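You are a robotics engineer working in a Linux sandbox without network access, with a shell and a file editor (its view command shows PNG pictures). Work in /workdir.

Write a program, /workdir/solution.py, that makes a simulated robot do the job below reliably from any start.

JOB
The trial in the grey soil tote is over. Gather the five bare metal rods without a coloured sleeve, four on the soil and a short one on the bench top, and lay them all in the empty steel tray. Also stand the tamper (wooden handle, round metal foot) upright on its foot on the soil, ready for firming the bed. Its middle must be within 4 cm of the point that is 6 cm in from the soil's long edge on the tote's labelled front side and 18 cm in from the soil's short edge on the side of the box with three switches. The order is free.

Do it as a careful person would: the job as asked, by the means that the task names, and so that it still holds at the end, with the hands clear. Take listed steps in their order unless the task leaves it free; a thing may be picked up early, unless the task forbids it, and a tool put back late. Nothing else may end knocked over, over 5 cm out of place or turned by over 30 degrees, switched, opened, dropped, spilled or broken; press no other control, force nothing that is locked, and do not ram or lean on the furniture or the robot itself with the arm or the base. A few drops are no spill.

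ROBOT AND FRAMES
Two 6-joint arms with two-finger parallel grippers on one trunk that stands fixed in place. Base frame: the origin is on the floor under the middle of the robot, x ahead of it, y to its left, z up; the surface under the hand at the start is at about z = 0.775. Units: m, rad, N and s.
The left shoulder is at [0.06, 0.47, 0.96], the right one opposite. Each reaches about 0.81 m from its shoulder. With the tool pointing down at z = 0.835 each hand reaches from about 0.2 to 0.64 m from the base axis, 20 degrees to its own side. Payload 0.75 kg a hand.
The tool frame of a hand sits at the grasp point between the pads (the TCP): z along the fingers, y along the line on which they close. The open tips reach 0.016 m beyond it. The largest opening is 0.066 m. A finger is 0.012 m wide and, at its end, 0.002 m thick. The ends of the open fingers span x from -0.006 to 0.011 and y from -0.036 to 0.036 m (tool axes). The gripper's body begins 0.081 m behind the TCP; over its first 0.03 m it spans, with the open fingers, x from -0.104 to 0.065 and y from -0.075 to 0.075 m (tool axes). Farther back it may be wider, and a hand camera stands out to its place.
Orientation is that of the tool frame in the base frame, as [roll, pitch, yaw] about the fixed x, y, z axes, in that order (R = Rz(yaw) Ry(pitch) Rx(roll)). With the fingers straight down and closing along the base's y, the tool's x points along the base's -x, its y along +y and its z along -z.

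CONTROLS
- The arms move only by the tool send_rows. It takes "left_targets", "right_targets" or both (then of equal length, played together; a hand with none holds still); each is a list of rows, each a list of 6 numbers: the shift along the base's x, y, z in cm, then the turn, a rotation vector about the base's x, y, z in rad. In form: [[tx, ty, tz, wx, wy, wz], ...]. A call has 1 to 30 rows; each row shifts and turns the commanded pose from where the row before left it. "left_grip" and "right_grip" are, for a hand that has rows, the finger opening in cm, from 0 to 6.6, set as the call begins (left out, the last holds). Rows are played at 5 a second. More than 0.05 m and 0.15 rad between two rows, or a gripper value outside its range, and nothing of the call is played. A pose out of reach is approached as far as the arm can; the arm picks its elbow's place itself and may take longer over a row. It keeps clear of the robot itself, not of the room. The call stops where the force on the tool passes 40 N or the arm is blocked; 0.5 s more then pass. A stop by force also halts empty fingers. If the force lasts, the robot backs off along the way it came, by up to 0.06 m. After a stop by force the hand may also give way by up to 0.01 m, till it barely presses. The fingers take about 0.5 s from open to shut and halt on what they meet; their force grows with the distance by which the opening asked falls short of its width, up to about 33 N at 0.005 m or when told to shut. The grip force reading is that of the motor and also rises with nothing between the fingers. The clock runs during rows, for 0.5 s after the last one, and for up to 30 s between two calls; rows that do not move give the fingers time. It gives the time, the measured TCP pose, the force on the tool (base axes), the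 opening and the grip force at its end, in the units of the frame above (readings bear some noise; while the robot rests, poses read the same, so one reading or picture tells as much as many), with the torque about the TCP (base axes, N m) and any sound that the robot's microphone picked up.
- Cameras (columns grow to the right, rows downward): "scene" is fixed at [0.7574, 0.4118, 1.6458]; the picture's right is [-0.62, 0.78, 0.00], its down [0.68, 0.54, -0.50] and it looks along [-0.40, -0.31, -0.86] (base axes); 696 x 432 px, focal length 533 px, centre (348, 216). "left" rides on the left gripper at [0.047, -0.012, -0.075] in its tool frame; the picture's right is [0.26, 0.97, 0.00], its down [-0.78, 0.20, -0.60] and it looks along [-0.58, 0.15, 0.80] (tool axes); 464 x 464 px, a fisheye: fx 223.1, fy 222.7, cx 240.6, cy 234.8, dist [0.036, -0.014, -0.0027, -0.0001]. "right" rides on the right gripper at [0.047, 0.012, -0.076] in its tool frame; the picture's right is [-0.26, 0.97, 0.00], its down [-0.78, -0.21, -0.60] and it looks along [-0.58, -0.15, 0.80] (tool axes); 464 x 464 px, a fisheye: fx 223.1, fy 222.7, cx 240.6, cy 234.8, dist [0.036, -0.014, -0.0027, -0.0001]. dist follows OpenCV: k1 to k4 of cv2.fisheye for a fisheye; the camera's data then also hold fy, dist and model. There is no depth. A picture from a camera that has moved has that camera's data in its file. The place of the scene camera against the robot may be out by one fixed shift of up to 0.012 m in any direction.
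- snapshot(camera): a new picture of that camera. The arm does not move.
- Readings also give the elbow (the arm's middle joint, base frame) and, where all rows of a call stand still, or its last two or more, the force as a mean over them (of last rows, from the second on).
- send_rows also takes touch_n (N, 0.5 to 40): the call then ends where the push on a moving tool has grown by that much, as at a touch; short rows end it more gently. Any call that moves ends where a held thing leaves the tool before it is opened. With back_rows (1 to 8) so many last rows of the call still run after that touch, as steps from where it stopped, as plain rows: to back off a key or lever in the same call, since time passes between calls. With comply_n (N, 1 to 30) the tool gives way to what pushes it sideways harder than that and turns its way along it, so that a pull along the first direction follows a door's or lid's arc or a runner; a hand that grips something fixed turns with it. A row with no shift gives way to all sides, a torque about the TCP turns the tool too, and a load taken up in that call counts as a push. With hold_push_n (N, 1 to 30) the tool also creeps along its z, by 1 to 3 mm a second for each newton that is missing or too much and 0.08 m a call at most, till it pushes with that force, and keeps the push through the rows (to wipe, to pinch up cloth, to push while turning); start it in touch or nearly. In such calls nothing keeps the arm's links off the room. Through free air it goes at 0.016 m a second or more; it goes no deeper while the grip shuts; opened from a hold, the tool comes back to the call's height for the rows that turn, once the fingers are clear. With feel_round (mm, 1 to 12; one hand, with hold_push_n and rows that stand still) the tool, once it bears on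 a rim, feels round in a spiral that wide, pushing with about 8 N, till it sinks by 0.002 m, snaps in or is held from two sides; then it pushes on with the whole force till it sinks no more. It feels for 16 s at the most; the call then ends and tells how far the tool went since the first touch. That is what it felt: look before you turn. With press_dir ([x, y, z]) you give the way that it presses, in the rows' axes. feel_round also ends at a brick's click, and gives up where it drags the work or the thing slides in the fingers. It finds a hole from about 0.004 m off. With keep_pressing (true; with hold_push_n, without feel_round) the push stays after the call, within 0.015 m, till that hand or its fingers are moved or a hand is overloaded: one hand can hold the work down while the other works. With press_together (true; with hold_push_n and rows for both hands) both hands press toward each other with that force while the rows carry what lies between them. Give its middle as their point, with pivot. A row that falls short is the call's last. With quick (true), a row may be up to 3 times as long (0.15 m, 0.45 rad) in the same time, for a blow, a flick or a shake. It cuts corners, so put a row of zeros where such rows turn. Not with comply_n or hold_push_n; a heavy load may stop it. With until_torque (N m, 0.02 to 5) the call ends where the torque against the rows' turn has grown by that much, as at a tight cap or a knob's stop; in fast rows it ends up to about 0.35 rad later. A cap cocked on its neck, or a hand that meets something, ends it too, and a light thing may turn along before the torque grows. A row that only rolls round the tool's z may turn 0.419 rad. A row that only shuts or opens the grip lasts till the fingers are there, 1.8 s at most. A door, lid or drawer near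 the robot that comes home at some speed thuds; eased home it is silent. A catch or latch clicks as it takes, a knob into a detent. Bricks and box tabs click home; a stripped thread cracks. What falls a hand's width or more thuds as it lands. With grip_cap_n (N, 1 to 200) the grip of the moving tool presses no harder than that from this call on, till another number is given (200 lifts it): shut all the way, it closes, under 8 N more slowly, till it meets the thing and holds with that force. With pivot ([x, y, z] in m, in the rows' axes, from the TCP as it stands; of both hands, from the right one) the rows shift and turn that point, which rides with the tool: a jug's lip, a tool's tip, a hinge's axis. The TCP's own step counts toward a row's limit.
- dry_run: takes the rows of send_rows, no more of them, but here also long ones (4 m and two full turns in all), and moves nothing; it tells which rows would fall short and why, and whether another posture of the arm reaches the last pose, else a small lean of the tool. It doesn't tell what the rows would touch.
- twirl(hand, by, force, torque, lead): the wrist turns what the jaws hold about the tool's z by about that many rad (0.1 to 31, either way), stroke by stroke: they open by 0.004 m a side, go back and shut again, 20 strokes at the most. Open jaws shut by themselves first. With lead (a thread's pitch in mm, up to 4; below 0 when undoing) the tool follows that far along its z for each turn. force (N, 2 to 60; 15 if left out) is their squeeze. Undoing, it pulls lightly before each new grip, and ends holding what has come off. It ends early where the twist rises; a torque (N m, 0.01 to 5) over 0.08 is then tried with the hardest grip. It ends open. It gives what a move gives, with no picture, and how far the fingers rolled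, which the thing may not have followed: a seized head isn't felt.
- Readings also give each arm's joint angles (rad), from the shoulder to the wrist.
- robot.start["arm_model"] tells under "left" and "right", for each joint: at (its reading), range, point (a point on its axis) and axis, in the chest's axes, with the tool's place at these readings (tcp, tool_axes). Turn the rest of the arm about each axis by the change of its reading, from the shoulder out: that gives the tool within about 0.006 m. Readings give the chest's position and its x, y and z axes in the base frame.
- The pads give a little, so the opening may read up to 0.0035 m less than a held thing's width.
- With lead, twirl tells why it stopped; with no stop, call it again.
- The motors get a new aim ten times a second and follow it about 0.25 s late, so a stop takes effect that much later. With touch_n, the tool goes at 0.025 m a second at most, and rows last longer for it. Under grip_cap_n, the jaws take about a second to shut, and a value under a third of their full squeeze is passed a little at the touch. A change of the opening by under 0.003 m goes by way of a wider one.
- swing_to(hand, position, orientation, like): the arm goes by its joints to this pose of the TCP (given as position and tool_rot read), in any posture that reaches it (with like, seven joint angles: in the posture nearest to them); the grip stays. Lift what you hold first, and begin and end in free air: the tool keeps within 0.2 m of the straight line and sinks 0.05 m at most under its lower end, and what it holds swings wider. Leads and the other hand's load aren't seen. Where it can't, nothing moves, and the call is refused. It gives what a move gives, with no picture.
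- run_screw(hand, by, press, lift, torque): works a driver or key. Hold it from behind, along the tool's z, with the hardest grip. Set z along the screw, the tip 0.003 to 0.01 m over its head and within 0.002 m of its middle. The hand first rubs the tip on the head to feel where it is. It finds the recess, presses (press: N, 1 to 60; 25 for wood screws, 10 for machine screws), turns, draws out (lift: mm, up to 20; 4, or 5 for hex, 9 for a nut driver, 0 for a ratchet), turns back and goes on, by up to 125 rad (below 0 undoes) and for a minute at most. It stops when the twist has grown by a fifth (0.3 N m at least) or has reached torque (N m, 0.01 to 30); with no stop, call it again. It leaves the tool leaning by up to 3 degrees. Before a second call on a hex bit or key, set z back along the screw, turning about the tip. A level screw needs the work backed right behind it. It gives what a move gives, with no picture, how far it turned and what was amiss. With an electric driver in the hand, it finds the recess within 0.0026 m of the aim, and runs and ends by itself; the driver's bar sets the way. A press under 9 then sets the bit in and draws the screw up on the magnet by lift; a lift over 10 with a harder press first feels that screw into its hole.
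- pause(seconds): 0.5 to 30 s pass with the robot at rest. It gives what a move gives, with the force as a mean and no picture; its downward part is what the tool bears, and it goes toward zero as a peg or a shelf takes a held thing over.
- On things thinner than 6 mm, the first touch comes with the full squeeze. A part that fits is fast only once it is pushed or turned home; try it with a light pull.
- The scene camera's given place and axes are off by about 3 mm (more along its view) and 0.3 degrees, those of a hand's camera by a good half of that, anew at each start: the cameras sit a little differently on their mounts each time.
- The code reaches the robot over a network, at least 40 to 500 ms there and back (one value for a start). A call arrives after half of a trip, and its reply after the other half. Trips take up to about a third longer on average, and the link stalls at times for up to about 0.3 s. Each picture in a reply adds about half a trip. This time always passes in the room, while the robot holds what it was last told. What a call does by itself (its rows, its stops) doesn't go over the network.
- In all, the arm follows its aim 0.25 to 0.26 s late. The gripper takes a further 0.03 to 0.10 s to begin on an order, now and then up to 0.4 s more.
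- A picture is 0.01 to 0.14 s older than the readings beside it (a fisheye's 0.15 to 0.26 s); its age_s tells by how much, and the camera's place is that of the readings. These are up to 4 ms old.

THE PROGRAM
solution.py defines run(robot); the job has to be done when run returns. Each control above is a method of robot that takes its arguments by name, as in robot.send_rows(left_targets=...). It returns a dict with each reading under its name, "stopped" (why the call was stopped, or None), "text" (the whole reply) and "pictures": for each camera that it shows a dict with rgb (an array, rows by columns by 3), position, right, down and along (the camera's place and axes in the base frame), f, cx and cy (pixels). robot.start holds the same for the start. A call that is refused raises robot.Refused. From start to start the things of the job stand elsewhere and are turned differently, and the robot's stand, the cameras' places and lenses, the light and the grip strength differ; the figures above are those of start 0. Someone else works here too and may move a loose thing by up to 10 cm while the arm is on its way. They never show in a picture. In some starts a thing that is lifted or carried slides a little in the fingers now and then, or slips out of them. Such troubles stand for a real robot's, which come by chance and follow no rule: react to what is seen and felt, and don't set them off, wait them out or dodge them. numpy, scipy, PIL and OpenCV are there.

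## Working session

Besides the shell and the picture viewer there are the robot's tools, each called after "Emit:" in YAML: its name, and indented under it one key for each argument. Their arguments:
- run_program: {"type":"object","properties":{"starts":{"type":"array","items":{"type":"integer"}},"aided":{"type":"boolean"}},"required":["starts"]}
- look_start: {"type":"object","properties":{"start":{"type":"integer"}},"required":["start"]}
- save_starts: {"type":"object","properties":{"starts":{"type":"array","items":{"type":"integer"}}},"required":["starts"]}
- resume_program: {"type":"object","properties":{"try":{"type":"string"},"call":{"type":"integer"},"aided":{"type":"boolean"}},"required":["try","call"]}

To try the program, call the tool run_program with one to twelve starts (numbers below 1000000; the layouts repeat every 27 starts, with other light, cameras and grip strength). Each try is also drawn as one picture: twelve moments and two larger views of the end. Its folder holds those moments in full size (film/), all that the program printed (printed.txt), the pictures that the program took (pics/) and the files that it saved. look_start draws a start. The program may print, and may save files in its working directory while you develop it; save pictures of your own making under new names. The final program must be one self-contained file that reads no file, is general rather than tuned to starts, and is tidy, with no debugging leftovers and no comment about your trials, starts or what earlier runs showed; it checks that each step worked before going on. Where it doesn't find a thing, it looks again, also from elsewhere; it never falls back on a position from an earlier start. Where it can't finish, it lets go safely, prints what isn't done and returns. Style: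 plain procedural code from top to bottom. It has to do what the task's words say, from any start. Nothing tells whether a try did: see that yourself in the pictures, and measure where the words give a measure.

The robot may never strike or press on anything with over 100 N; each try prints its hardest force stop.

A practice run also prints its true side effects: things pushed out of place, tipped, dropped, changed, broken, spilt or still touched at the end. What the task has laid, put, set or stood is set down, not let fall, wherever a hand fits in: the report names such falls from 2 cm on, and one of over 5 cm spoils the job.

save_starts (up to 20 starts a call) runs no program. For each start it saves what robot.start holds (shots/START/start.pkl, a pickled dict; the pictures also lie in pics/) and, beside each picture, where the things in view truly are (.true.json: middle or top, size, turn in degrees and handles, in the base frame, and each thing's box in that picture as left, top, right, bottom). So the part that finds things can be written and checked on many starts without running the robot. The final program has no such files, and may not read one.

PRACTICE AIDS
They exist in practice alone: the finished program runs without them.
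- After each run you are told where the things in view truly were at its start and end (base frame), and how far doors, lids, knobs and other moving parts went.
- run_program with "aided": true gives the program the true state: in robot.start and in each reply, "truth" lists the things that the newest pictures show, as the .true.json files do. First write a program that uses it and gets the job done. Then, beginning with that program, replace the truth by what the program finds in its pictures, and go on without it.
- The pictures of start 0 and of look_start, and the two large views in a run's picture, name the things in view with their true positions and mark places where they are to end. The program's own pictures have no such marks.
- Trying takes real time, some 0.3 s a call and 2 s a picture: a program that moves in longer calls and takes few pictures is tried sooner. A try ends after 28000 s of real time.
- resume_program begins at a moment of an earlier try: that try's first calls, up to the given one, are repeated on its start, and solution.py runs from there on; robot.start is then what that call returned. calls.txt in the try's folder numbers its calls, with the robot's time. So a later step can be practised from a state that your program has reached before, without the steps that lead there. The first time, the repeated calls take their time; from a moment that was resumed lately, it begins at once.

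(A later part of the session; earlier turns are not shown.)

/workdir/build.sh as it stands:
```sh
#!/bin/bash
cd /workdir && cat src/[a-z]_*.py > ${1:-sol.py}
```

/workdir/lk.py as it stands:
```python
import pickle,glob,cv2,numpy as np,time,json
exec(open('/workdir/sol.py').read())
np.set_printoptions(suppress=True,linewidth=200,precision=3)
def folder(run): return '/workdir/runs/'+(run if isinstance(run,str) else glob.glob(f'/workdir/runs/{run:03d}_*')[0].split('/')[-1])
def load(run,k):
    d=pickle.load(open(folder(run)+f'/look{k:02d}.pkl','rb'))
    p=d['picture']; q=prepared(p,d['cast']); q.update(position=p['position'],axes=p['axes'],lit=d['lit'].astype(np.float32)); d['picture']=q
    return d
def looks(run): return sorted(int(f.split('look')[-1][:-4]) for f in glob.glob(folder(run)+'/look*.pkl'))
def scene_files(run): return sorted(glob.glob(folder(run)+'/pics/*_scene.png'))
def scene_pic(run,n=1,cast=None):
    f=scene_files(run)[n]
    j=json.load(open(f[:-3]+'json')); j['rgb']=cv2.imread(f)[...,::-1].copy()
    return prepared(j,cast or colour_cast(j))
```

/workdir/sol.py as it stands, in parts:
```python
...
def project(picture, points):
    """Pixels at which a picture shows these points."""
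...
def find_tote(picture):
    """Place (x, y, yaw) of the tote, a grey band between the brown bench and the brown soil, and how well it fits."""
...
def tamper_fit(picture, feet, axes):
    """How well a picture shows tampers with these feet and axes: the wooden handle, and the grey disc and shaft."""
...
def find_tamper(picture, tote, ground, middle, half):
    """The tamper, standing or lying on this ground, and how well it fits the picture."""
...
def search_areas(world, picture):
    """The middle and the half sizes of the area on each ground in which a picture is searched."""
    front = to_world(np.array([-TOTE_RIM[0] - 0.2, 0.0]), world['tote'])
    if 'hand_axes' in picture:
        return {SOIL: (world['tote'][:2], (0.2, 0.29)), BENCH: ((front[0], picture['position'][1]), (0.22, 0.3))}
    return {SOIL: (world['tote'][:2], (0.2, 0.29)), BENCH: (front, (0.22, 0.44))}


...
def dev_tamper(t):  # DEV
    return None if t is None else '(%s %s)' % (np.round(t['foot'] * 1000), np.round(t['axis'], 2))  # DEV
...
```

View /workdir/runs/033_start2012/film.png

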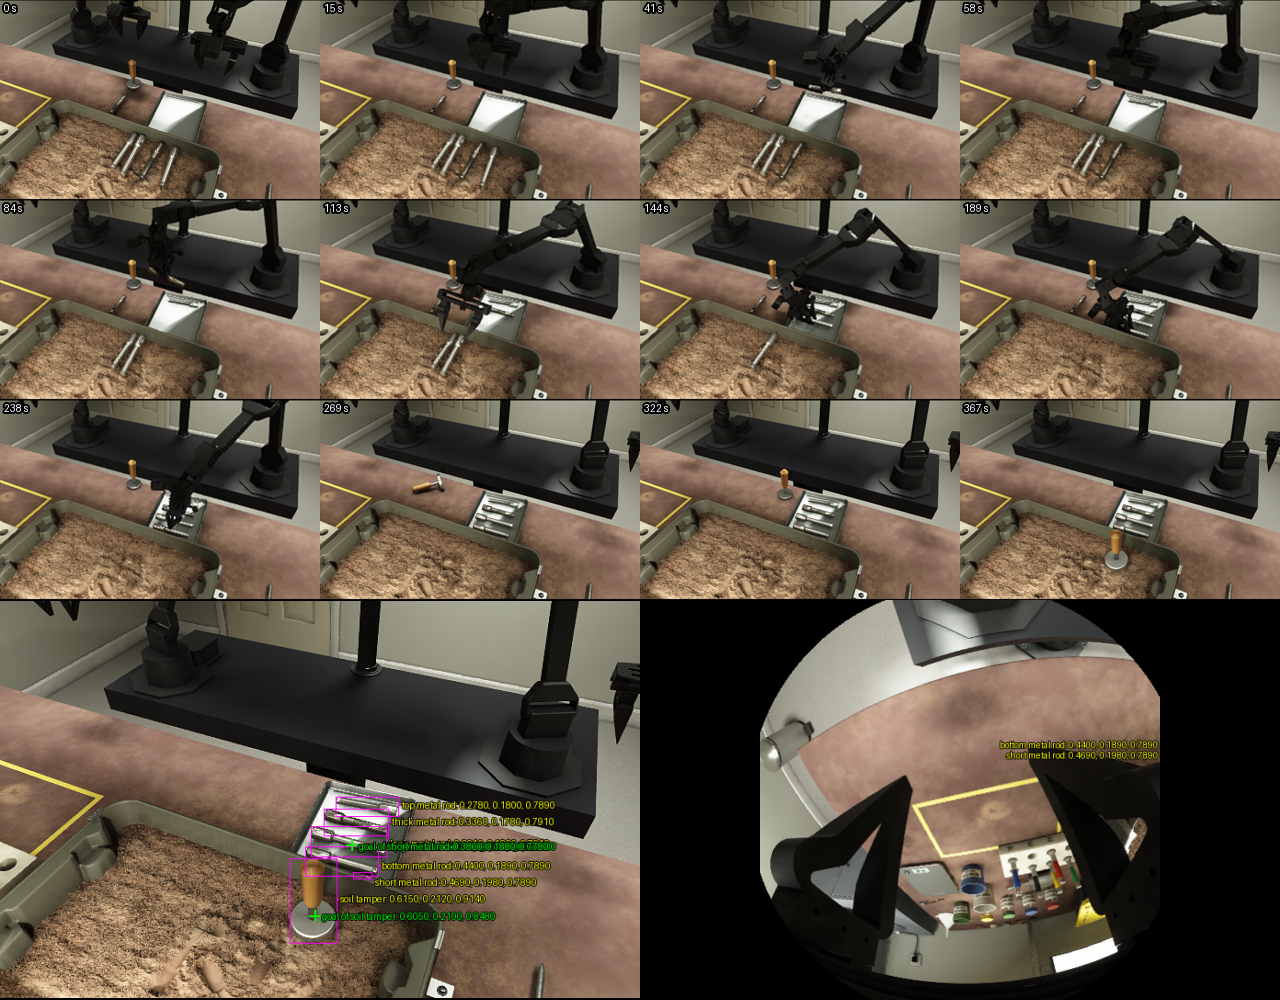

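View /workdir/runs/033_start2017/film.png

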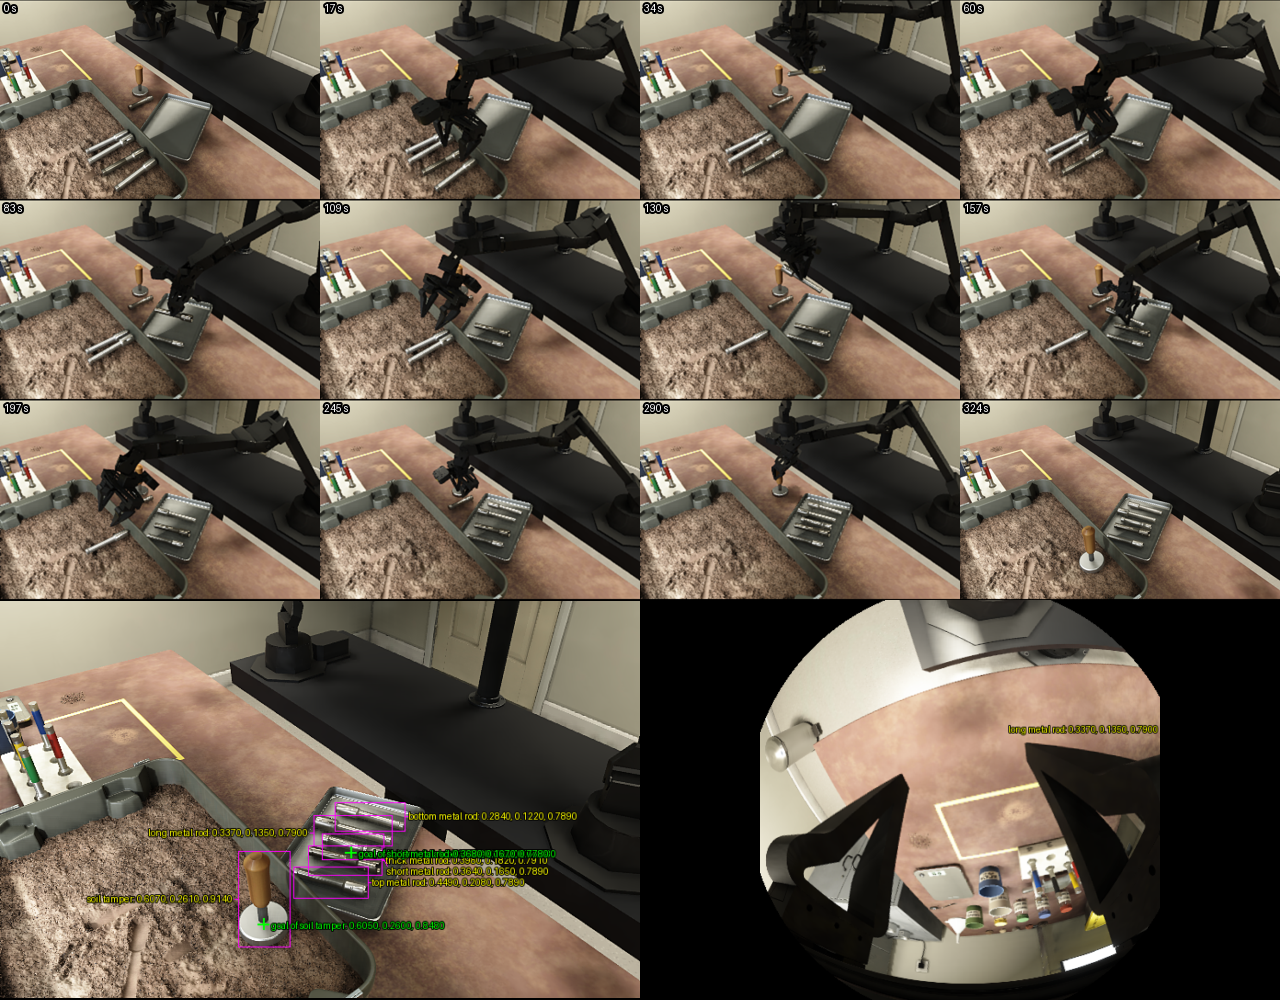

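Emit:
run_program:
  starts: [2024,2025,2026,3001,3102,3203,3304,3405,3506,3607,3708,3809]

```text
start 2024: the program ran to its end; ended at 318 s after 172 calls; force stops 0; side effects: none; picture: runs/034_start2024/film.png
truly, at the start (base frame, m): top metal rod middle [0.622, 0.255, 0.856], turned -87.0 degrees; steel tray top [0.387, 0.183, 0.778], turned 113.0 degrees; thick metal rod middle [0.625, 0.201, 0.857], turned -92.0 degrees; long metal rod middle [0.63, 0.14, 0.858], turned -86.0 degrees; bottom metal rod middle [0.626, 0.107, 0.857], turned -91.0 degrees; short metal rod middle [0.394, -0.067, 0.785], turned -90.0 degrees; soil tamper middle [0.351, -0.16, 0.842], turned -178.0 degrees; near soil patch top [0.605, 0.21, 0.848], turned -90.0 degrees; steel tray middle [0.387, 0.183, 0.787], turned 113.0 degrees
truly, at the end (base frame, m): top metal rod middle [0.339, 0.288, 0.789], turned 102.0 degrees; steel tray top [0.386, 0.184, 0.778], turned 113.0 degrees; thick metal rod middle [0.374, 0.23, 0.791], turned 112.0 degrees; long metal rod middle [0.381, 0.189, 0.791], turned -67.0 degrees; bottom metal rod middle [0.406, 0.14, 0.789], turned -67.0 degrees; short metal rod middle [0.418, 0.097, 0.789], turned -66.0 degrees; soil tamper middle [0.607, 0.214, 0.915], turned -172.0 degrees; near soil patch top [0.605, 0.21, 0.848], turned -90.0 degrees
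truly, parts that move: high spot switch turns from -18 (shut) to 18 (open) degrees: 18 at the start, 18 to 18 on the way, 18 at the end; light bar switch turns from -18 (shut) to 18 (open) degrees: 18 at the start, 18 to 18 on the way, 18 at the end
Done: the rods lie in the tray and the tamper stands on the soil.

start 2025: the program ran to its end; ended at 276 s after 170 calls; force stops 1, the hardest at 40 N; side effects: none; picture: runs/034_start2025/film.png
truly, at the start (base frame, m): top metal rod middle [0.622, 0.255, 0.856], turned -87.0 degrees; steel tray top [0.35, 0.157, 0.778], turned -70.0 degrees; thick metal rod middle [0.625, 0.201, 0.857], turned -92.0 degrees; long metal rod middle [0.63, 0.14, 0.858], turned -86.0 degrees; bottom metal rod middle [0.626, 0.107, 0.857], turned -91.0 degrees; short metal rod middle [0.394, -0.067, 0.785], turned -90.0 degrees; soil tamper middle [0.266, -0.117, 0.842], turned 109.0 degrees; near soil patch top [0.605, 0.21, 0.848], turned -90.0 degrees; steel tray middle [0.35, 0.157, 0.787], turned -70.0 degrees
truly, at the end (base frame, m): top metal rod middle [0.308, 0.267, 0.789], turned -70.0 degrees; steel tray top [0.348, 0.16, 0.778], turned -70.0 degrees; thick metal rod middle [0.322, 0.231, 0.791], turned 49.0 degrees; long metal rod middle [0.346, 0.167, 0.791], turned 110.0 degrees; bottom metal rod middle [0.361, 0.123, 0.789], turned 110.0 degrees; short metal rod middle [0.373, 0.093, 0.789], turned 109.0 degrees; soil tamper middle [0.611, 0.216, 0.914], turned 156.0 degrees; near soil patch top [0.605, 0.21, 0.848], turned -90.0 degrees
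truly, parts that move: high spot switch turns from -18 (shut) to 18 (open) degrees: 18 at the start, 18 to 18 on the way, 18 at the end; light bar switch turns from -18 (shut) to 18 (open) degrees: 18 at the start, 18 to 18 on the way, 18 at the end
Done: the rods lie in the tray and the tamper stands on the soil.

start 2026: the program ran to its end; ended at 333 s after 165 calls; force stops 0; side effects: none; picture: runs/034_start2026/film.png
truly, at the start (base frame, m): top metal rod middle [0.622, 0.306, 0.856], turned -87.0 degrees; steel tray top [0.363, 0.257, 0.778], turned -169.0 degrees; thick metal rod middle [0.625, 0.251, 0.857], turned -92.0 degrees; long metal rod middle [0.63, 0.19, 0.858], turned -86.0 degrees; bottom metal rod middle [0.626, 0.158, 0.857], turned -91.0 degrees; short metal rod middle [0.394, -0.017, 0.785], turned -90.0 degrees; soil tamper middle [0.363, -0.1, 0.842], turned -168.0 degrees; near soil patch top [0.605, 0.26, 0.848], turned -90.0 degrees; steel tray middle [0.363, 0.257, 0.787], turned -169.0 degrees; sleeved rod middle [0.71, -0.47, 0.855], turned 60.0 degrees; sleeved rod middle [0.71, -0.35, 0.855], turned -40.0 degrees; sleeved rod middle [0.77, -0.47, 0.855], turned -100.0 degrees; sleeved rod middle [0.77, -0.41, 0.855], turned -150.0 degrees; rod rack middle [0.74, -0.38, 0.796], turned -90.0 degrees; sleeved rod middle [0.77, -0.35, 0.855], turned 160.0 degrees
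truly, at the end (base frame, m): top metal rod middle [0.265, 0.229, 0.789], turned 178.0 degrees; steel tray top [0.368, 0.258, 0.778], turned -169.0 degrees; thick metal rod middle [0.315, 0.246, 0.791], turned -169.0 degrees; long metal rod middle [0.365, 0.257, 0.791], turned 11.0 degrees; bottom metal rod middle [0.413, 0.269, 0.789], turned 11.0 degrees; short metal rod middle [0.459, 0.28, 0.789], turned -169.0 degrees; soil tamper middle [0.609, 0.26, 0.914], turned -126.0 degrees; near soil patch top [0.605, 0.26, 0.848], turned -90.0 degrees; steel tray middle [0.368, 0.258, 0.787], turned -169.0 degrees
truly, parts that move: high spot switch turns from -18 (shut) to 18 (open) degrees: 18 at the start, 18 to 18 on the way, 18 at the end; light bar switch turns from -18 (shut) to 18 (open) degrees: 18 at the start, 18 to 18 on the way, 18 at the end
Done: the rods lie in the tray and the tamper stands on the soil.

start 3001: the program ran to its end; ended at 304 s after 185 calls; force stops 0; side effects: none; picture: runs/034_start3001/film.png
truly, at the start (base frame, m): top metal rod middle [0.622, 0.255, 0.856], turned -87.0 degrees; steel tray top [0.355, 0.115, 0.778], turned 10.0 degrees; thick metal rod middle [0.625, 0.201, 0.857], turned -92.0 degrees; long metal rod middle [0.63, 0.14, 0.858], turned -86.0 degrees; bottom metal rod middle [0.626, 0.107, 0.857], turned -91.0 degrees; short metal rod middle [0.394, -0.067, 0.785], turned -90.0 degrees; soil tamper middle [0.261, -0.104, 0.842], turned -175.0 degrees; near soil patch top [0.605, 0.21, 0.848], turned -90.0 degrees; steel tray middle [0.355, 0.115, 0.787], turned 10.0 degrees
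truly, at the end (base frame, m): top metal rod middle [0.254, 0.088, 0.789], turned -172.0 degrees; steel tray top [0.353, 0.118, 0.778], turned 9.0 degrees; thick metal rod middle [0.303, 0.099, 0.79], turned -171.0 degrees; long metal rod middle [0.35, 0.118, 0.79], turned 9.0 degrees; bottom metal rod middle [0.395, 0.126, 0.789], turned 10.0 degrees; short metal rod middle [0.446, 0.123, 0.789], turned -170.0 degrees; soil tamper middle [0.605, 0.213, 0.914], turned -128.0 degrees; near soil patch top [0.605, 0.21, 0.848], turned -90.0 degrees
truly, parts that move: high spot switch turns from -18 (shut) to 18 (open) degrees: 18 at the start, 18 to 18 on the way, 18 at the end; light bar switch turns from -18 (shut) to 18 (open) degrees: 18 at the start, 18 to 18 on the way, 18 at the end
Done: the rods lie in the tray and the tamper stands on the soil.

start 3102: the program ran to its end; ended at 310 s after 173 calls; force stops 0; side effects: none; picture: runs/034_start3102/film.png
truly, at the start (base frame, m): top metal rod middle [0.672, 0.305, 0.856], turned -87.0 degrees; steel tray top [0.406, 0.18, 0.778], turned 12.0 degrees; thick metal rod middle [0.675, 0.251, 0.857], turned -92.0 degrees; long metal rod middle [0.681, 0.19, 0.858], turned -86.0 degrees; bottom metal rod middle [0.676, 0.157, 0.857], turned -91.0 degrees; short metal rod middle [0.444, -0.017, 0.785], turned -90.0 degrees; soil tamper middle [0.392, -0.154, 0.842], turned -96.0 degrees; near soil patch top [0.655, 0.26, 0.848], turned -90.0 degrees; steel tray middle [0.406, 0.18, 0.787], turned 12.0 degrees
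truly, at the end (base frame, m): top metal rod middle [0.301, 0.161, 0.789], turned 12.0 degrees; steel tray top [0.403, 0.18, 0.778], turned 12.0 degrees; thick metal rod middle [0.344, 0.17, 0.791], turned 10.0 degrees; long metal rod middle [0.393, 0.182, 0.79], turned 13.0 degrees; bottom metal rod middle [0.441, 0.195, 0.789], turned 15.0 degrees; short metal rod middle [0.501, 0.203, 0.789], turned -167.0 degrees; soil tamper middle [0.656, 0.264, 0.914], turned -86.0 degrees; near soil patch top [0.655, 0.26, 0.848], turned -90.0 degrees
truly, parts that move: high spot switch turns from -18 (shut) to 18 (open) degrees: 18 at the start, 18 to 18 on the way, 18 at the end
Done: the rods lie in the tray and the tamper stands on the soil.

start 3203: the program ran to its end; ended at 338 s after 167 calls; force stops 0; side effects: none; picture: runs/034_start3203/film.png
truly, at the start (base frame, m): top metal rod middle [0.622, 0.306, 0.856], turned -87.0 degrees; steel tray top [0.387, 0.256, 0.778], turned -106.0 degrees; thick metal rod middle [0.625, 0.251, 0.857], turned -92.0 degrees; long metal rod middle [0.63, 0.19, 0.858], turned -86.0 degrees; bottom metal rod middle [0.626, 0.158, 0.857], turned -91.0 degrees; short metal rod middle [0.394, -0.017, 0.785], turned -90.0 degrees; soil tamper middle [0.378, -0.091, 0.842], turned 20.0 degrees; near soil patch top [0.605, 0.26, 0.848], turned -90.0 degrees; steel tray middle [0.387, 0.256, 0.787], turned -106.0 degrees; sleeved rod middle [0.71, -0.47, 0.855], turned 60.0 degrees; sleeved rod middle [0.71, -0.35, 0.855], turned -40.0 degrees; sleeved rod middle [0.77, -0.47, 0.855], turned -100.0 degrees; sleeved rod middle [0.77, -0.41, 0.855], turned -150.0 degrees; rod rack middle [0.74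, -0.38, 0.796], turned -90.0 degrees; sleeved rod middle [0.77, -0.35, 0.855], turned 160.0 degrees
truly, at the end (base frame, m): top metal rod middle [0.41, 0.357, 0.789], turned -106.0 degrees; steel tray top [0.384, 0.248, 0.778], turned -106.0 degrees; thick metal rod middle [0.391, 0.296, 0.791], turned -106.0 degrees; long metal rod middle [0.375, 0.208, 0.791], turned 74.0 degrees; bottom metal rod middle [0.359, 0.159, 0.789], turned 75.0 degrees; short metal rod middle [0.382, 0.253, 0.789], turned -106.0 degrees; soil tamper middle [0.613, 0.265, 0.914], turned 60.0 degrees; near soil patch top [0.605, 0.26, 0.848], turned -90.0 degrees
truly, parts that move: high spot switch turns from -18 (shut) to 18 (open) degrees: 18 at the start, 18 to 18 on the way, 18 at the end; light bar switch turns from -18 (shut) to 18 (open) degrees: 18 at the start, 18 to 18 on the way, 18 at the end
Done: the rods lie in the tray and the tamper stands on the soil.

start 3304: the program ran to its end; ended at 282 s after 170 calls; force stops 0; side effects: none; picture: runs/034_start3304/film.png
truly, at the start (base frame, m): top metal rod middle [0.622, 0.255, 0.856], turned -87.0 degrees; steel tray top [0.343, 0.174, 0.778], turned -7.0 degrees; thick metal rod middle [0.625, 0.201, 0.857], turned -92.0 degrees; long metal rod middle [0.63, 0.14, 0.858], turned -86.0 degrees; bottom metal rod middle [0.626, 0.107, 0.857], turned -91.0 degrees; short metal rod middle [0.394, -0.064, 0.785], turned -90.0 degrees; soil tamper middle [0.374, -0.17, 0.842], turned 180.0 degrees; near soil patch top [0.605, 0.21, 0.848], turned -90.0 degrees; steel tray middle [0.343, 0.174, 0.787], turned -7.0 degrees
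truly, at the end (base frame, m): top metal rod middle [0.231, 0.179, 0.789], turned 170.0 degrees; steel tray top [0.344, 0.174, 0.778], turned -7.0 degrees; thick metal rod middle [0.274, 0.174, 0.791], turned 0.0 degrees; long metal rod middle [0.348, 0.171, 0.79], turned -8.0 degrees; bottom metal rod middle [0.4, 0.166, 0.789], turned -8.0 degrees; short metal rod middle [0.428, 0.16, 0.789], turned -11.0 degrees; soil tamper middle [0.607, 0.212, 0.914], turned -151.0 degrees; near soil patch top [0.605, 0.21, 0.848], turned -90.0 degrees
truly, parts that move: high spot switch turns from -18 (shut) to 18 (open) degrees: 18 at the start, 18 to 18 on the way, 18 at the end; light bar switch turns from -18 (shut) to 18 (open) degrees: 18 at the start, 18 to 18 on the way, 18 at the end
Done: the rods lie in the tray and the tamper stands on the soil.

start 3405: the program ran to its end; ended at 282 s after 168 calls; force stops 0; side effects: none; picture: runs/034_start3405/film.png
truly, at the start (base frame, m): top metal rod middle [0.672, 0.305, 0.856], turned -87.0 degrees; steel tray top [0.395, 0.267, 0.778], turned 19.0 degrees; thick metal rod middle [0.675, 0.251, 0.857], turned -92.0 degrees; long metal rod middle [0.681, 0.19, 0.858], turned -86.0 degrees; bottom metal rod middle [0.676, 0.157, 0.857], turned -91.0 degrees; short metal rod middle [0.444, -0.017, 0.785], turned -90.0 degrees; soil tamper middle [0.331, -0.06, 0.842], turned -80.0 degrees; near soil patch top [0.655, 0.26, 0.848], turned -90.0 degrees; steel tray middle [0.395, 0.267, 0.787], turned 19.0 degrees
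truly, at the end (base frame, m): top metal rod middle [0.311, 0.24, 0.789], turned 17.0 degrees; steel tray top [0.395, 0.267, 0.778], turned 19.0 degrees; thick metal rod middle [0.359, 0.254, 0.791], turned 18.0 degrees; long metal rod middle [0.404, 0.269, 0.79], turned 18.0 degrees; bottom metal rod middle [0.447, 0.285, 0.789], turned 18.0 degrees; short metal rod middle [0.476, 0.291, 0.789], turned -161.0 degrees; soil tamper middle [0.664, 0.256, 0.914], turned -46.0 degrees; near soil patch top [0.655, 0.26, 0.848], turned -90.0 degrees
truly, parts that move: high spot switch turns from -18 (shut) to 18 (open) degrees: 18 at the start, 18 to 18 on the way, 18 at the end; light bar switch turns from -18 (shut) to 18 (open) degrees: 18 at the start, 18 to 18 on the way, 18 at the end
Done: the rods lie in the tray and the tamper stands on the soil.

start 3506: the program ran to its end; ended at 367 s after 202 calls; force stops 0; side effects: none; picture: runs/034_start3506/film.png
truly, at the start (base frame, m): top metal rod middle [0.622, 0.305, 0.856], turned -87.0 degrees; steel tray top [0.328, 0.272, 0.778], turned -82.0 degrees; thick metal rod middle [0.625, 0.251, 0.857], turned -92.0 degrees; long metal rod middle [0.631, 0.19, 0.858], turned -86.0 degrees; bottom metal rod middle [0.626, 0.157, 0.857], turned -91.0 degrees; short metal rod middle [0.394, -0.017, 0.785], turned -90.0 degrees; soil tamper middle [0.393, 0.058, 0.842], turned 175.0 degrees; near soil patch top [0.605, 0.26, 0.848], turned -90.0 degrees; steel tray middle [0.328, 0.272, 0.787], turned -82.0 degrees
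truly, at the end (base frame, m): top metal rod middle [0.328, 0.292, 0.789], turned 88.0 degrees; steel tray top [0.327, 0.272, 0.778], turned -82.0 degrees; thick metal rod middle [0.311, 0.362, 0.791], turned 97.0 degrees; long metal rod middle [0.333, 0.218, 0.791], turned 97.0 degrees; bottom metal rod middle [0.336, 0.17, 0.789], turned 97.0 degrees; short metal rod middle [0.321, 0.335, 0.789], turned -83.0 degrees; soil tamper middle [0.487, 0.057, 0.843], turned 174.0 degrees; near soil patch top [0.605, 0.26, 0.848], turned -90.0 degrees; steel tray middle [0.327, 0.272, 0.787], turned -82.0 degrees
truly, parts that move: high spot switch turns from -18 (shut) to 18 (open) degrees: 18 at the start, 18 to 18 on the way, 18 at the end; light bar switch turns from -18 (shut) to 18 (open) degrees: 18 at the start, 18 to 18 on the way, 18 at the end
Not done: the tamper not stood at its place on the soil.

start 3607: the program ran to its end; ended at 377 s after 175 calls; force stops 0; side effects: none; picture: runs/034_start3607/film.png
truly, at the start (base frame, m): top metal rod middle [0.622, 0.255, 0.856], turned -87.0 degrees; steel tray top [0.371, 0.259, 0.778], turned -90.0 degrees; thick metal rod middle [0.625, 0.201, 0.857], turned -92.0 degrees; long metal rod middle [0.63, 0.14, 0.858], turned -86.0 degrees; bottom metal rod middle [0.626, 0.107, 0.857], turned -91.0 degrees; short metal rod middle [0.394, -0.067, 0.785], turned -90.0 degrees; soil tamper middle [0.245, -0.101, 0.842], turned -175.0 degrees; near soil patch top [0.605, 0.21, 0.848], turned -90.0 degrees; steel tray middle [0.371, 0.259, 0.787], turned -90.0 degrees; soil probe middle [0.61, 0.55, 0.785], turned 0.0 degrees
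truly, at the end (base frame, m): top metal rod middle [0.372, 0.367, 0.789], turned -90.0 degrees; steel tray top [0.37, 0.256, 0.778], turned -90.0 degrees; thick metal rod middle [0.369, 0.309, 0.791], turned 89.0 degrees; long metal rod middle [0.368, 0.263, 0.791], turned 90.0 degrees; bottom metal rod middle [0.368, 0.212, 0.789], turned 90.0 degrees; short metal rod middle [0.372, 0.177, 0.789], turned 91.0 degrees; soil tamper middle [0.61, 0.21, 0.914], turned -127.0 degrees; near soil patch top [0.605, 0.21, 0.848], turned -90.0 degrees
truly, parts that move: high spot switch turns from -18 (shut) to 18 (open) degrees: 18 at the start, 18 to 18 on the way, 18 at the end; light bar switch turns from -18 (shut) to 18 (open) degrees: 18 at the start, 18 to 18 on the way, 18 at the end
Done: the rods lie in the tray and the tamper stands on the soil.

start 3708: the program ran to its end; ended at 354 s after 211 calls; force stops 1, the hardest at 40 N; side effects: none; picture: runs/034_start3708/film.png
truly, at the start (base frame, m): top metal rod middle [0.622, 0.306, 0.856], turned -87.0 degrees; steel tray top [0.37, 0.229, 0.778], turned -75.0 degrees; thick metal rod middle [0.625, 0.251, 0.857], turned -92.0 degrees; long metal rod middle [0.63, 0.19, 0.858], turned -86.0 degrees; bottom metal rod middle [0.626, 0.158, 0.857], turned -91.0 degrees; short metal rod middle [0.394, -0.017, 0.785], turned -90.0 degrees; soil tamper middle [0.303, -0.141, 0.842], turned -105.0 degrees; near soil patch top [0.605, 0.26, 0.848], turned -90.0 degrees; steel tray middle [0.37, 0.229, 0.787], turned -75.0 degrees
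truly, at the end (base frame, m): top metal rod middle [0.345, 0.323, 0.789], turned -73.0 degrees; steel tray top [0.377, 0.218, 0.778], turned -75.0 degrees; thick metal rod middle [0.351, 0.294, 0.791], turned -71.0 degrees; long metal rod middle [0.378, 0.23, 0.791], turned 102.0 degrees; bottom metal rod middle [0.387, 0.195, 0.789], turned -73.0 degrees; short metal rod middle [0.39, 0.141, 0.789], turned -75.0 degrees; soil tamper middle [0.61, 0.271, 0.916], turned -73.0 degrees; near soil patch top [0.605, 0.26, 0.848], turned -90.0 degrees
truly, parts that move: high spot switch turns from -18 (shut) to 18 (open) degrees: 18 at the start, 18 to 18 on the way, 18 at the end; light bar switch turns from -18 (shut) to 18 (open) degrees: 18 at the start, 18 to 18 on the way, 18 at the end
Done: the rods lie in the tray and the tamper stands on the soil.

start 3809: the program ran to its end; ended at 300 s after 170 calls; force stops 0; side effects: none; picture: runs/034_start3809/film.png
truly, at the start (base frame, m): top metal rod middle [0.672, 0.306, 0.856], turned -87.0 degrees; steel tray top [0.444, 0.221, 0.778], turned 106.0 degrees; thick metal rod middle [0.675, 0.251, 0.857], turned -92.0 degrees; long metal rod middle [0.68, 0.19, 0.858], turned -86.0 degrees; bottom metal rod middle [0.676, 0.158, 0.857], turned -91.0 degrees; short metal rod middle [0.444, -0.017, 0.785], turned -90.0 degrees; soil tamper middle [0.328, -0.012, 0.842], turned -102.0 degrees; near soil patch top [0.655, 0.26, 0.848], turned -90.0 degrees; steel tray middle [0.444, 0.221, 0.787], turned 106.0 degrees
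truly, at the end (base frame, m): top metal rod middle [0.419, 0.316, 0.789], turned 106.0 degrees; steel tray top [0.442, 0.225, 0.778], turned 106.0 degrees; thick metal rod middle [0.43, 0.27, 0.791], turned 106.0 degrees; long metal rod middle [0.445, 0.229, 0.791], turned -74.0 degrees; bottom metal rod middle [0.457, 0.187, 0.789], turned -74.0 degrees; short metal rod middle [0.469, 0.138, 0.789], turned -73.0 degrees; soil tamper middle [0.661, 0.263, 0.914], turned -77.0 degrees; near soil patch top [0.655, 0.26, 0.848], turned -90.0 degrees
truly, parts that move: high spot switch turns from -18 (shut) to 18 (open) degrees: 18 at the start, 18 to 18 on the way, 18 at the end; light bar switch turns from -18 (shut) to 18 (open) degrees: 18 at the start, 18 to 18 on the way, 18 at the end
Done: the rods lie in the tray and the tamper stands on the soil.
```

View /workdir/runs/034_start3506/film.png

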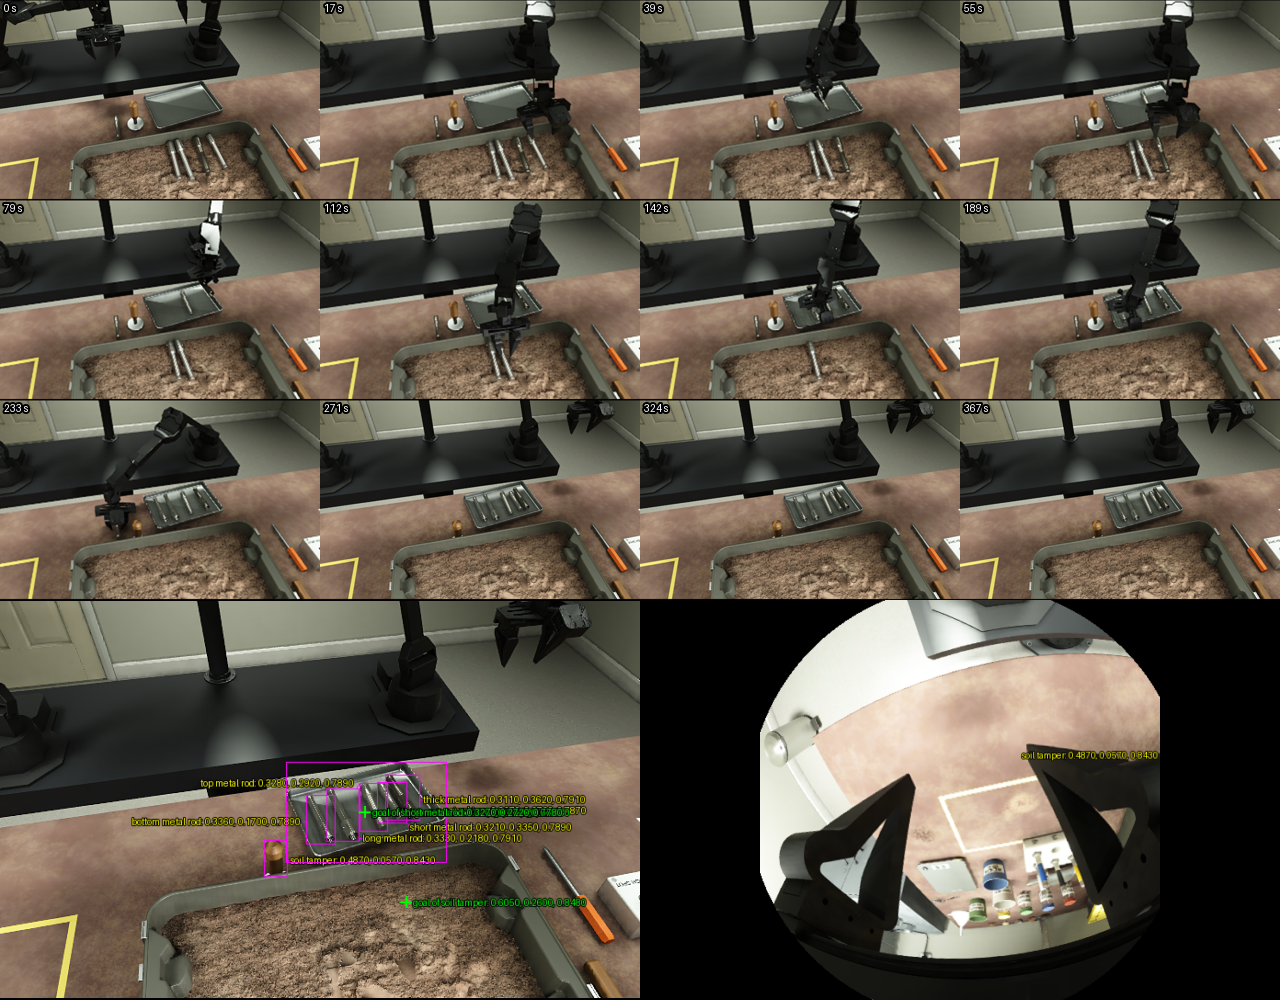

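```bash
cd /workdir; ls runs/034_start3506/pics/*.png | xargs -n1 basename | tr '\n' ' '; grep -n snapshot runs/034_start3506/calls.txt | tr '\n' ';'
```

```text
000_left.png 000_right.png 000_scene.png 004_scene.png 005_scene.png 009_left.png 024_left.png 037_left.png 041_left.png 057_left.png 071_left.png 076_left.png 093_left.png 106_left.png 111_left.png 128_left.png 140_left.png 144_left.png 155_scene.png 158_left.png 170_left.png 182_left.png 185_left.png 188_scene.png 191_left.png 194_scene.png 197_left.png 200_scene.png 203_right.png 206_scene.png 209_left.png 212_scene.png 215_right.png 218_scene.png 221_right.png 225_scene.png 228_right.png 232_scene.png 3:3 6.1 s snapshot;4:4 7.5 s snapshot;7:7 17.9 s snapshot;19:19 34.4 s snapshot;29:29 49.7 s snapshot;32:32 55.3 s snapshot;45:45 75.6 s snapshot;56:56 97.3 s snapshot;60:60 107.8 s snapshot;74:74 129.4 s snapshot;85:85 147.1 s snapshot;89:89 157.3 s snapshot;104:104 180.4 s snapshot;115:115 198.3 s snapshot;118:118 204.0 s snapshot;128:128 220.2 s snapshot;131:131 227.8 s snapshot;142:142 243.6 s snapshot;152:152 259.7 s snapshot;155:155 265.0 s snapshot;158:158 270.7 s snapshot;161:161 278.0 s snapshot;164:164 283.6 s snapshot;167:167 291.0 s snapshot;170:170 296.6 s snapshot;173:173 304.5 s snapshot;176:176 310.5 s snapshot;179:179 318.1 s snapshot;182:182 323.7 s snapshot;185:185 331.3 s snapshot;188:188 337.3 s snapshot;191:191 344.9 s snapshot;195:195 351.9 s snapshot;198:198 359.4 s snapshot;202:202 366.5 s snapshot;
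```

```bash
cd /workdir; ./build.sh solution.py; python - <<'EOF'
import cv2, numpy as np
d='runs/034_start3506/pics/'
ims=[cv2.imread(d+n+'.png') for n in ('144_left','185_left','191_left','197_left','203_right','209_left')]
cv2.imwrite('v/a.png',np.vstack([np.hstack(ims[:3]),np.hstack(ims[3:])]))
EOF
```

```text
(no output)
```

Emit:
run_program:
  starts: [3506]
  aided: true

```text
start 3506: the program ran to its end; ended at 273 s after 167 calls; force stops 0; side effects: none; picture: runs/035_start3506/film.png
truly, at the start (base frame, m): top metal rod middle [0.622, 0.305, 0.856], turned -87.0 degrees; steel tray top [0.328, 0.272, 0.778], turned -82.0 degrees; thick metal rod middle [0.625, 0.251, 0.857], turned -92.0 degrees; long metal rod middle [0.631, 0.19, 0.858], turned -86.0 degrees; bottom metal rod middle [0.626, 0.157, 0.857], turned -91.0 degrees; short metal rod middle [0.394, -0.017, 0.785], turned -90.0 degrees; soil tamper middle [0.393, 0.058, 0.842], turned 175.0 degrees; near soil patch top [0.605, 0.26, 0.848], turned -90.0 degrees; steel tray middle [0.328, 0.272, 0.787], turned -82.0 degrees
truly, at the end (base frame, m): top metal rod middle [0.327, 0.285, 0.789], turned -81.0 degrees; steel tray top [0.328, 0.269, 0.778], turned -82.0 degrees; thick metal rod middle [0.31, 0.371, 0.791], turned 96.0 degrees; long metal rod middle [0.314, 0.334, 0.791], turned 97.0 degrees; bottom metal rod middle [0.33, 0.223, 0.789], turned 96.0 degrees; short metal rod middle [0.337, 0.184, 0.789], turned 98.0 degrees; soil tamper middle [0.609, 0.258, 0.913], turned -159.0 degrees; near soil patch top [0.605, 0.26, 0.848], turned -90.0 degrees; steel tray middle [0.328, 0.269, 0.787], turned -82.0 degrees
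truly, parts that move: high spot switch turns from -18 (shut) to 18 (open) degrees: 18 at the start, 18 to 18 on the way, 18 at the end; light bar switch turns from -18 (shut) to 18 (open) degrees: 18 at the start, 18 to 18 on the way, 18 at the end
Done: the rods lie in the tray and the tamper stands on the soil.
```

View /workdir/v/a.png

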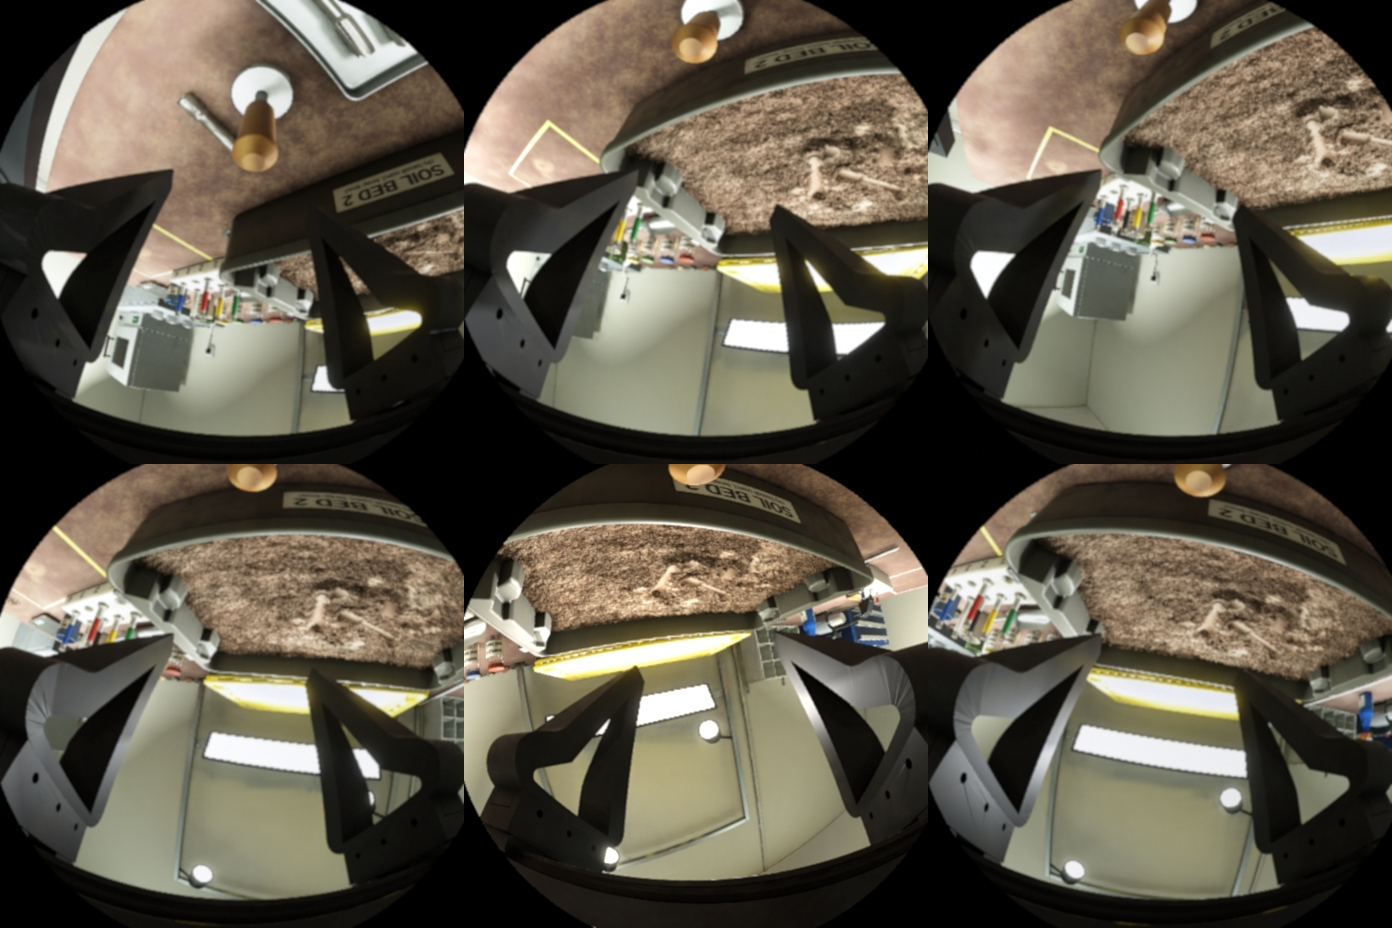

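```bash
cd /workdir; cat > t_ghost.py <<'EOF'
from lk import *
run='034_start3506'
tote=find_tote(scene_pic(run,1))[0]; print(tote)
for n in (3,4,5):
    p=scene_pic(run,n); w=dict(tote=tote)
    for g,a in search_areas(w,p).items():
        t=find_tamper(p,tote,g,*a); wm=tamper_fit(p,t['foot'][None],t['axis'][None]); print(n,g,dev_tamper(t),t['lying'],round(t['quality'],2),wm)
p=scene_pic(run,4); px=project(p,np.array([0.487,0.057,0.87])).astype(int)
im=p['rgb'][px[1]-60:px[1]+80,px[0]-70:px[0]+70,::-1]
ms=[np.repeat((255*p[k][px[1]-60:px[1]+80,px[0]-70:px[0]+70,None]).astype(np.uint8),3,-1) for k in ('wood','brown')]
cv2.imwrite('v/a.png',cv2.resize(np.hstack([im]+ms),None,fx=3,fy=3,interpolation=cv2.INTER_NEAREST))
EOF
python t_ghost.py
```

```text
[0.737 0.147 0.   ]
3 0.848 ([537.  56. 848.] [0. 0. 1.]) False 0.66 (array([0.549], dtype=float32), array([0.108], dtype=float32))
3 0.775 ([478.  62. 775.] [0. 0. 1.]) False 0.55 (array([0.55], dtype=float32), array([0.133], dtype=float32))
4 0.848 ([537.  56. 848.] [0. 0. 1.]) False 0.65 (array([0.548], dtype=float32), array([0.106], dtype=float32))
4 0.775 ([481.  61. 775.] [0. 0. 1.]) False 0.55 (array([0.549], dtype=float32), array([0.104], dtype=float32))
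5 0.848 ([537.  56. 848.] [0. 0. 1.]) False 0.65 (array([0.549], dtype=float32), array([0.106], dtype=float32))
5 0.775 ([481.  61. 775.] [0. 0. 1.]) False 0.55 (array([0.55], dtype=float32), array([0.104], dtype=float32))
```

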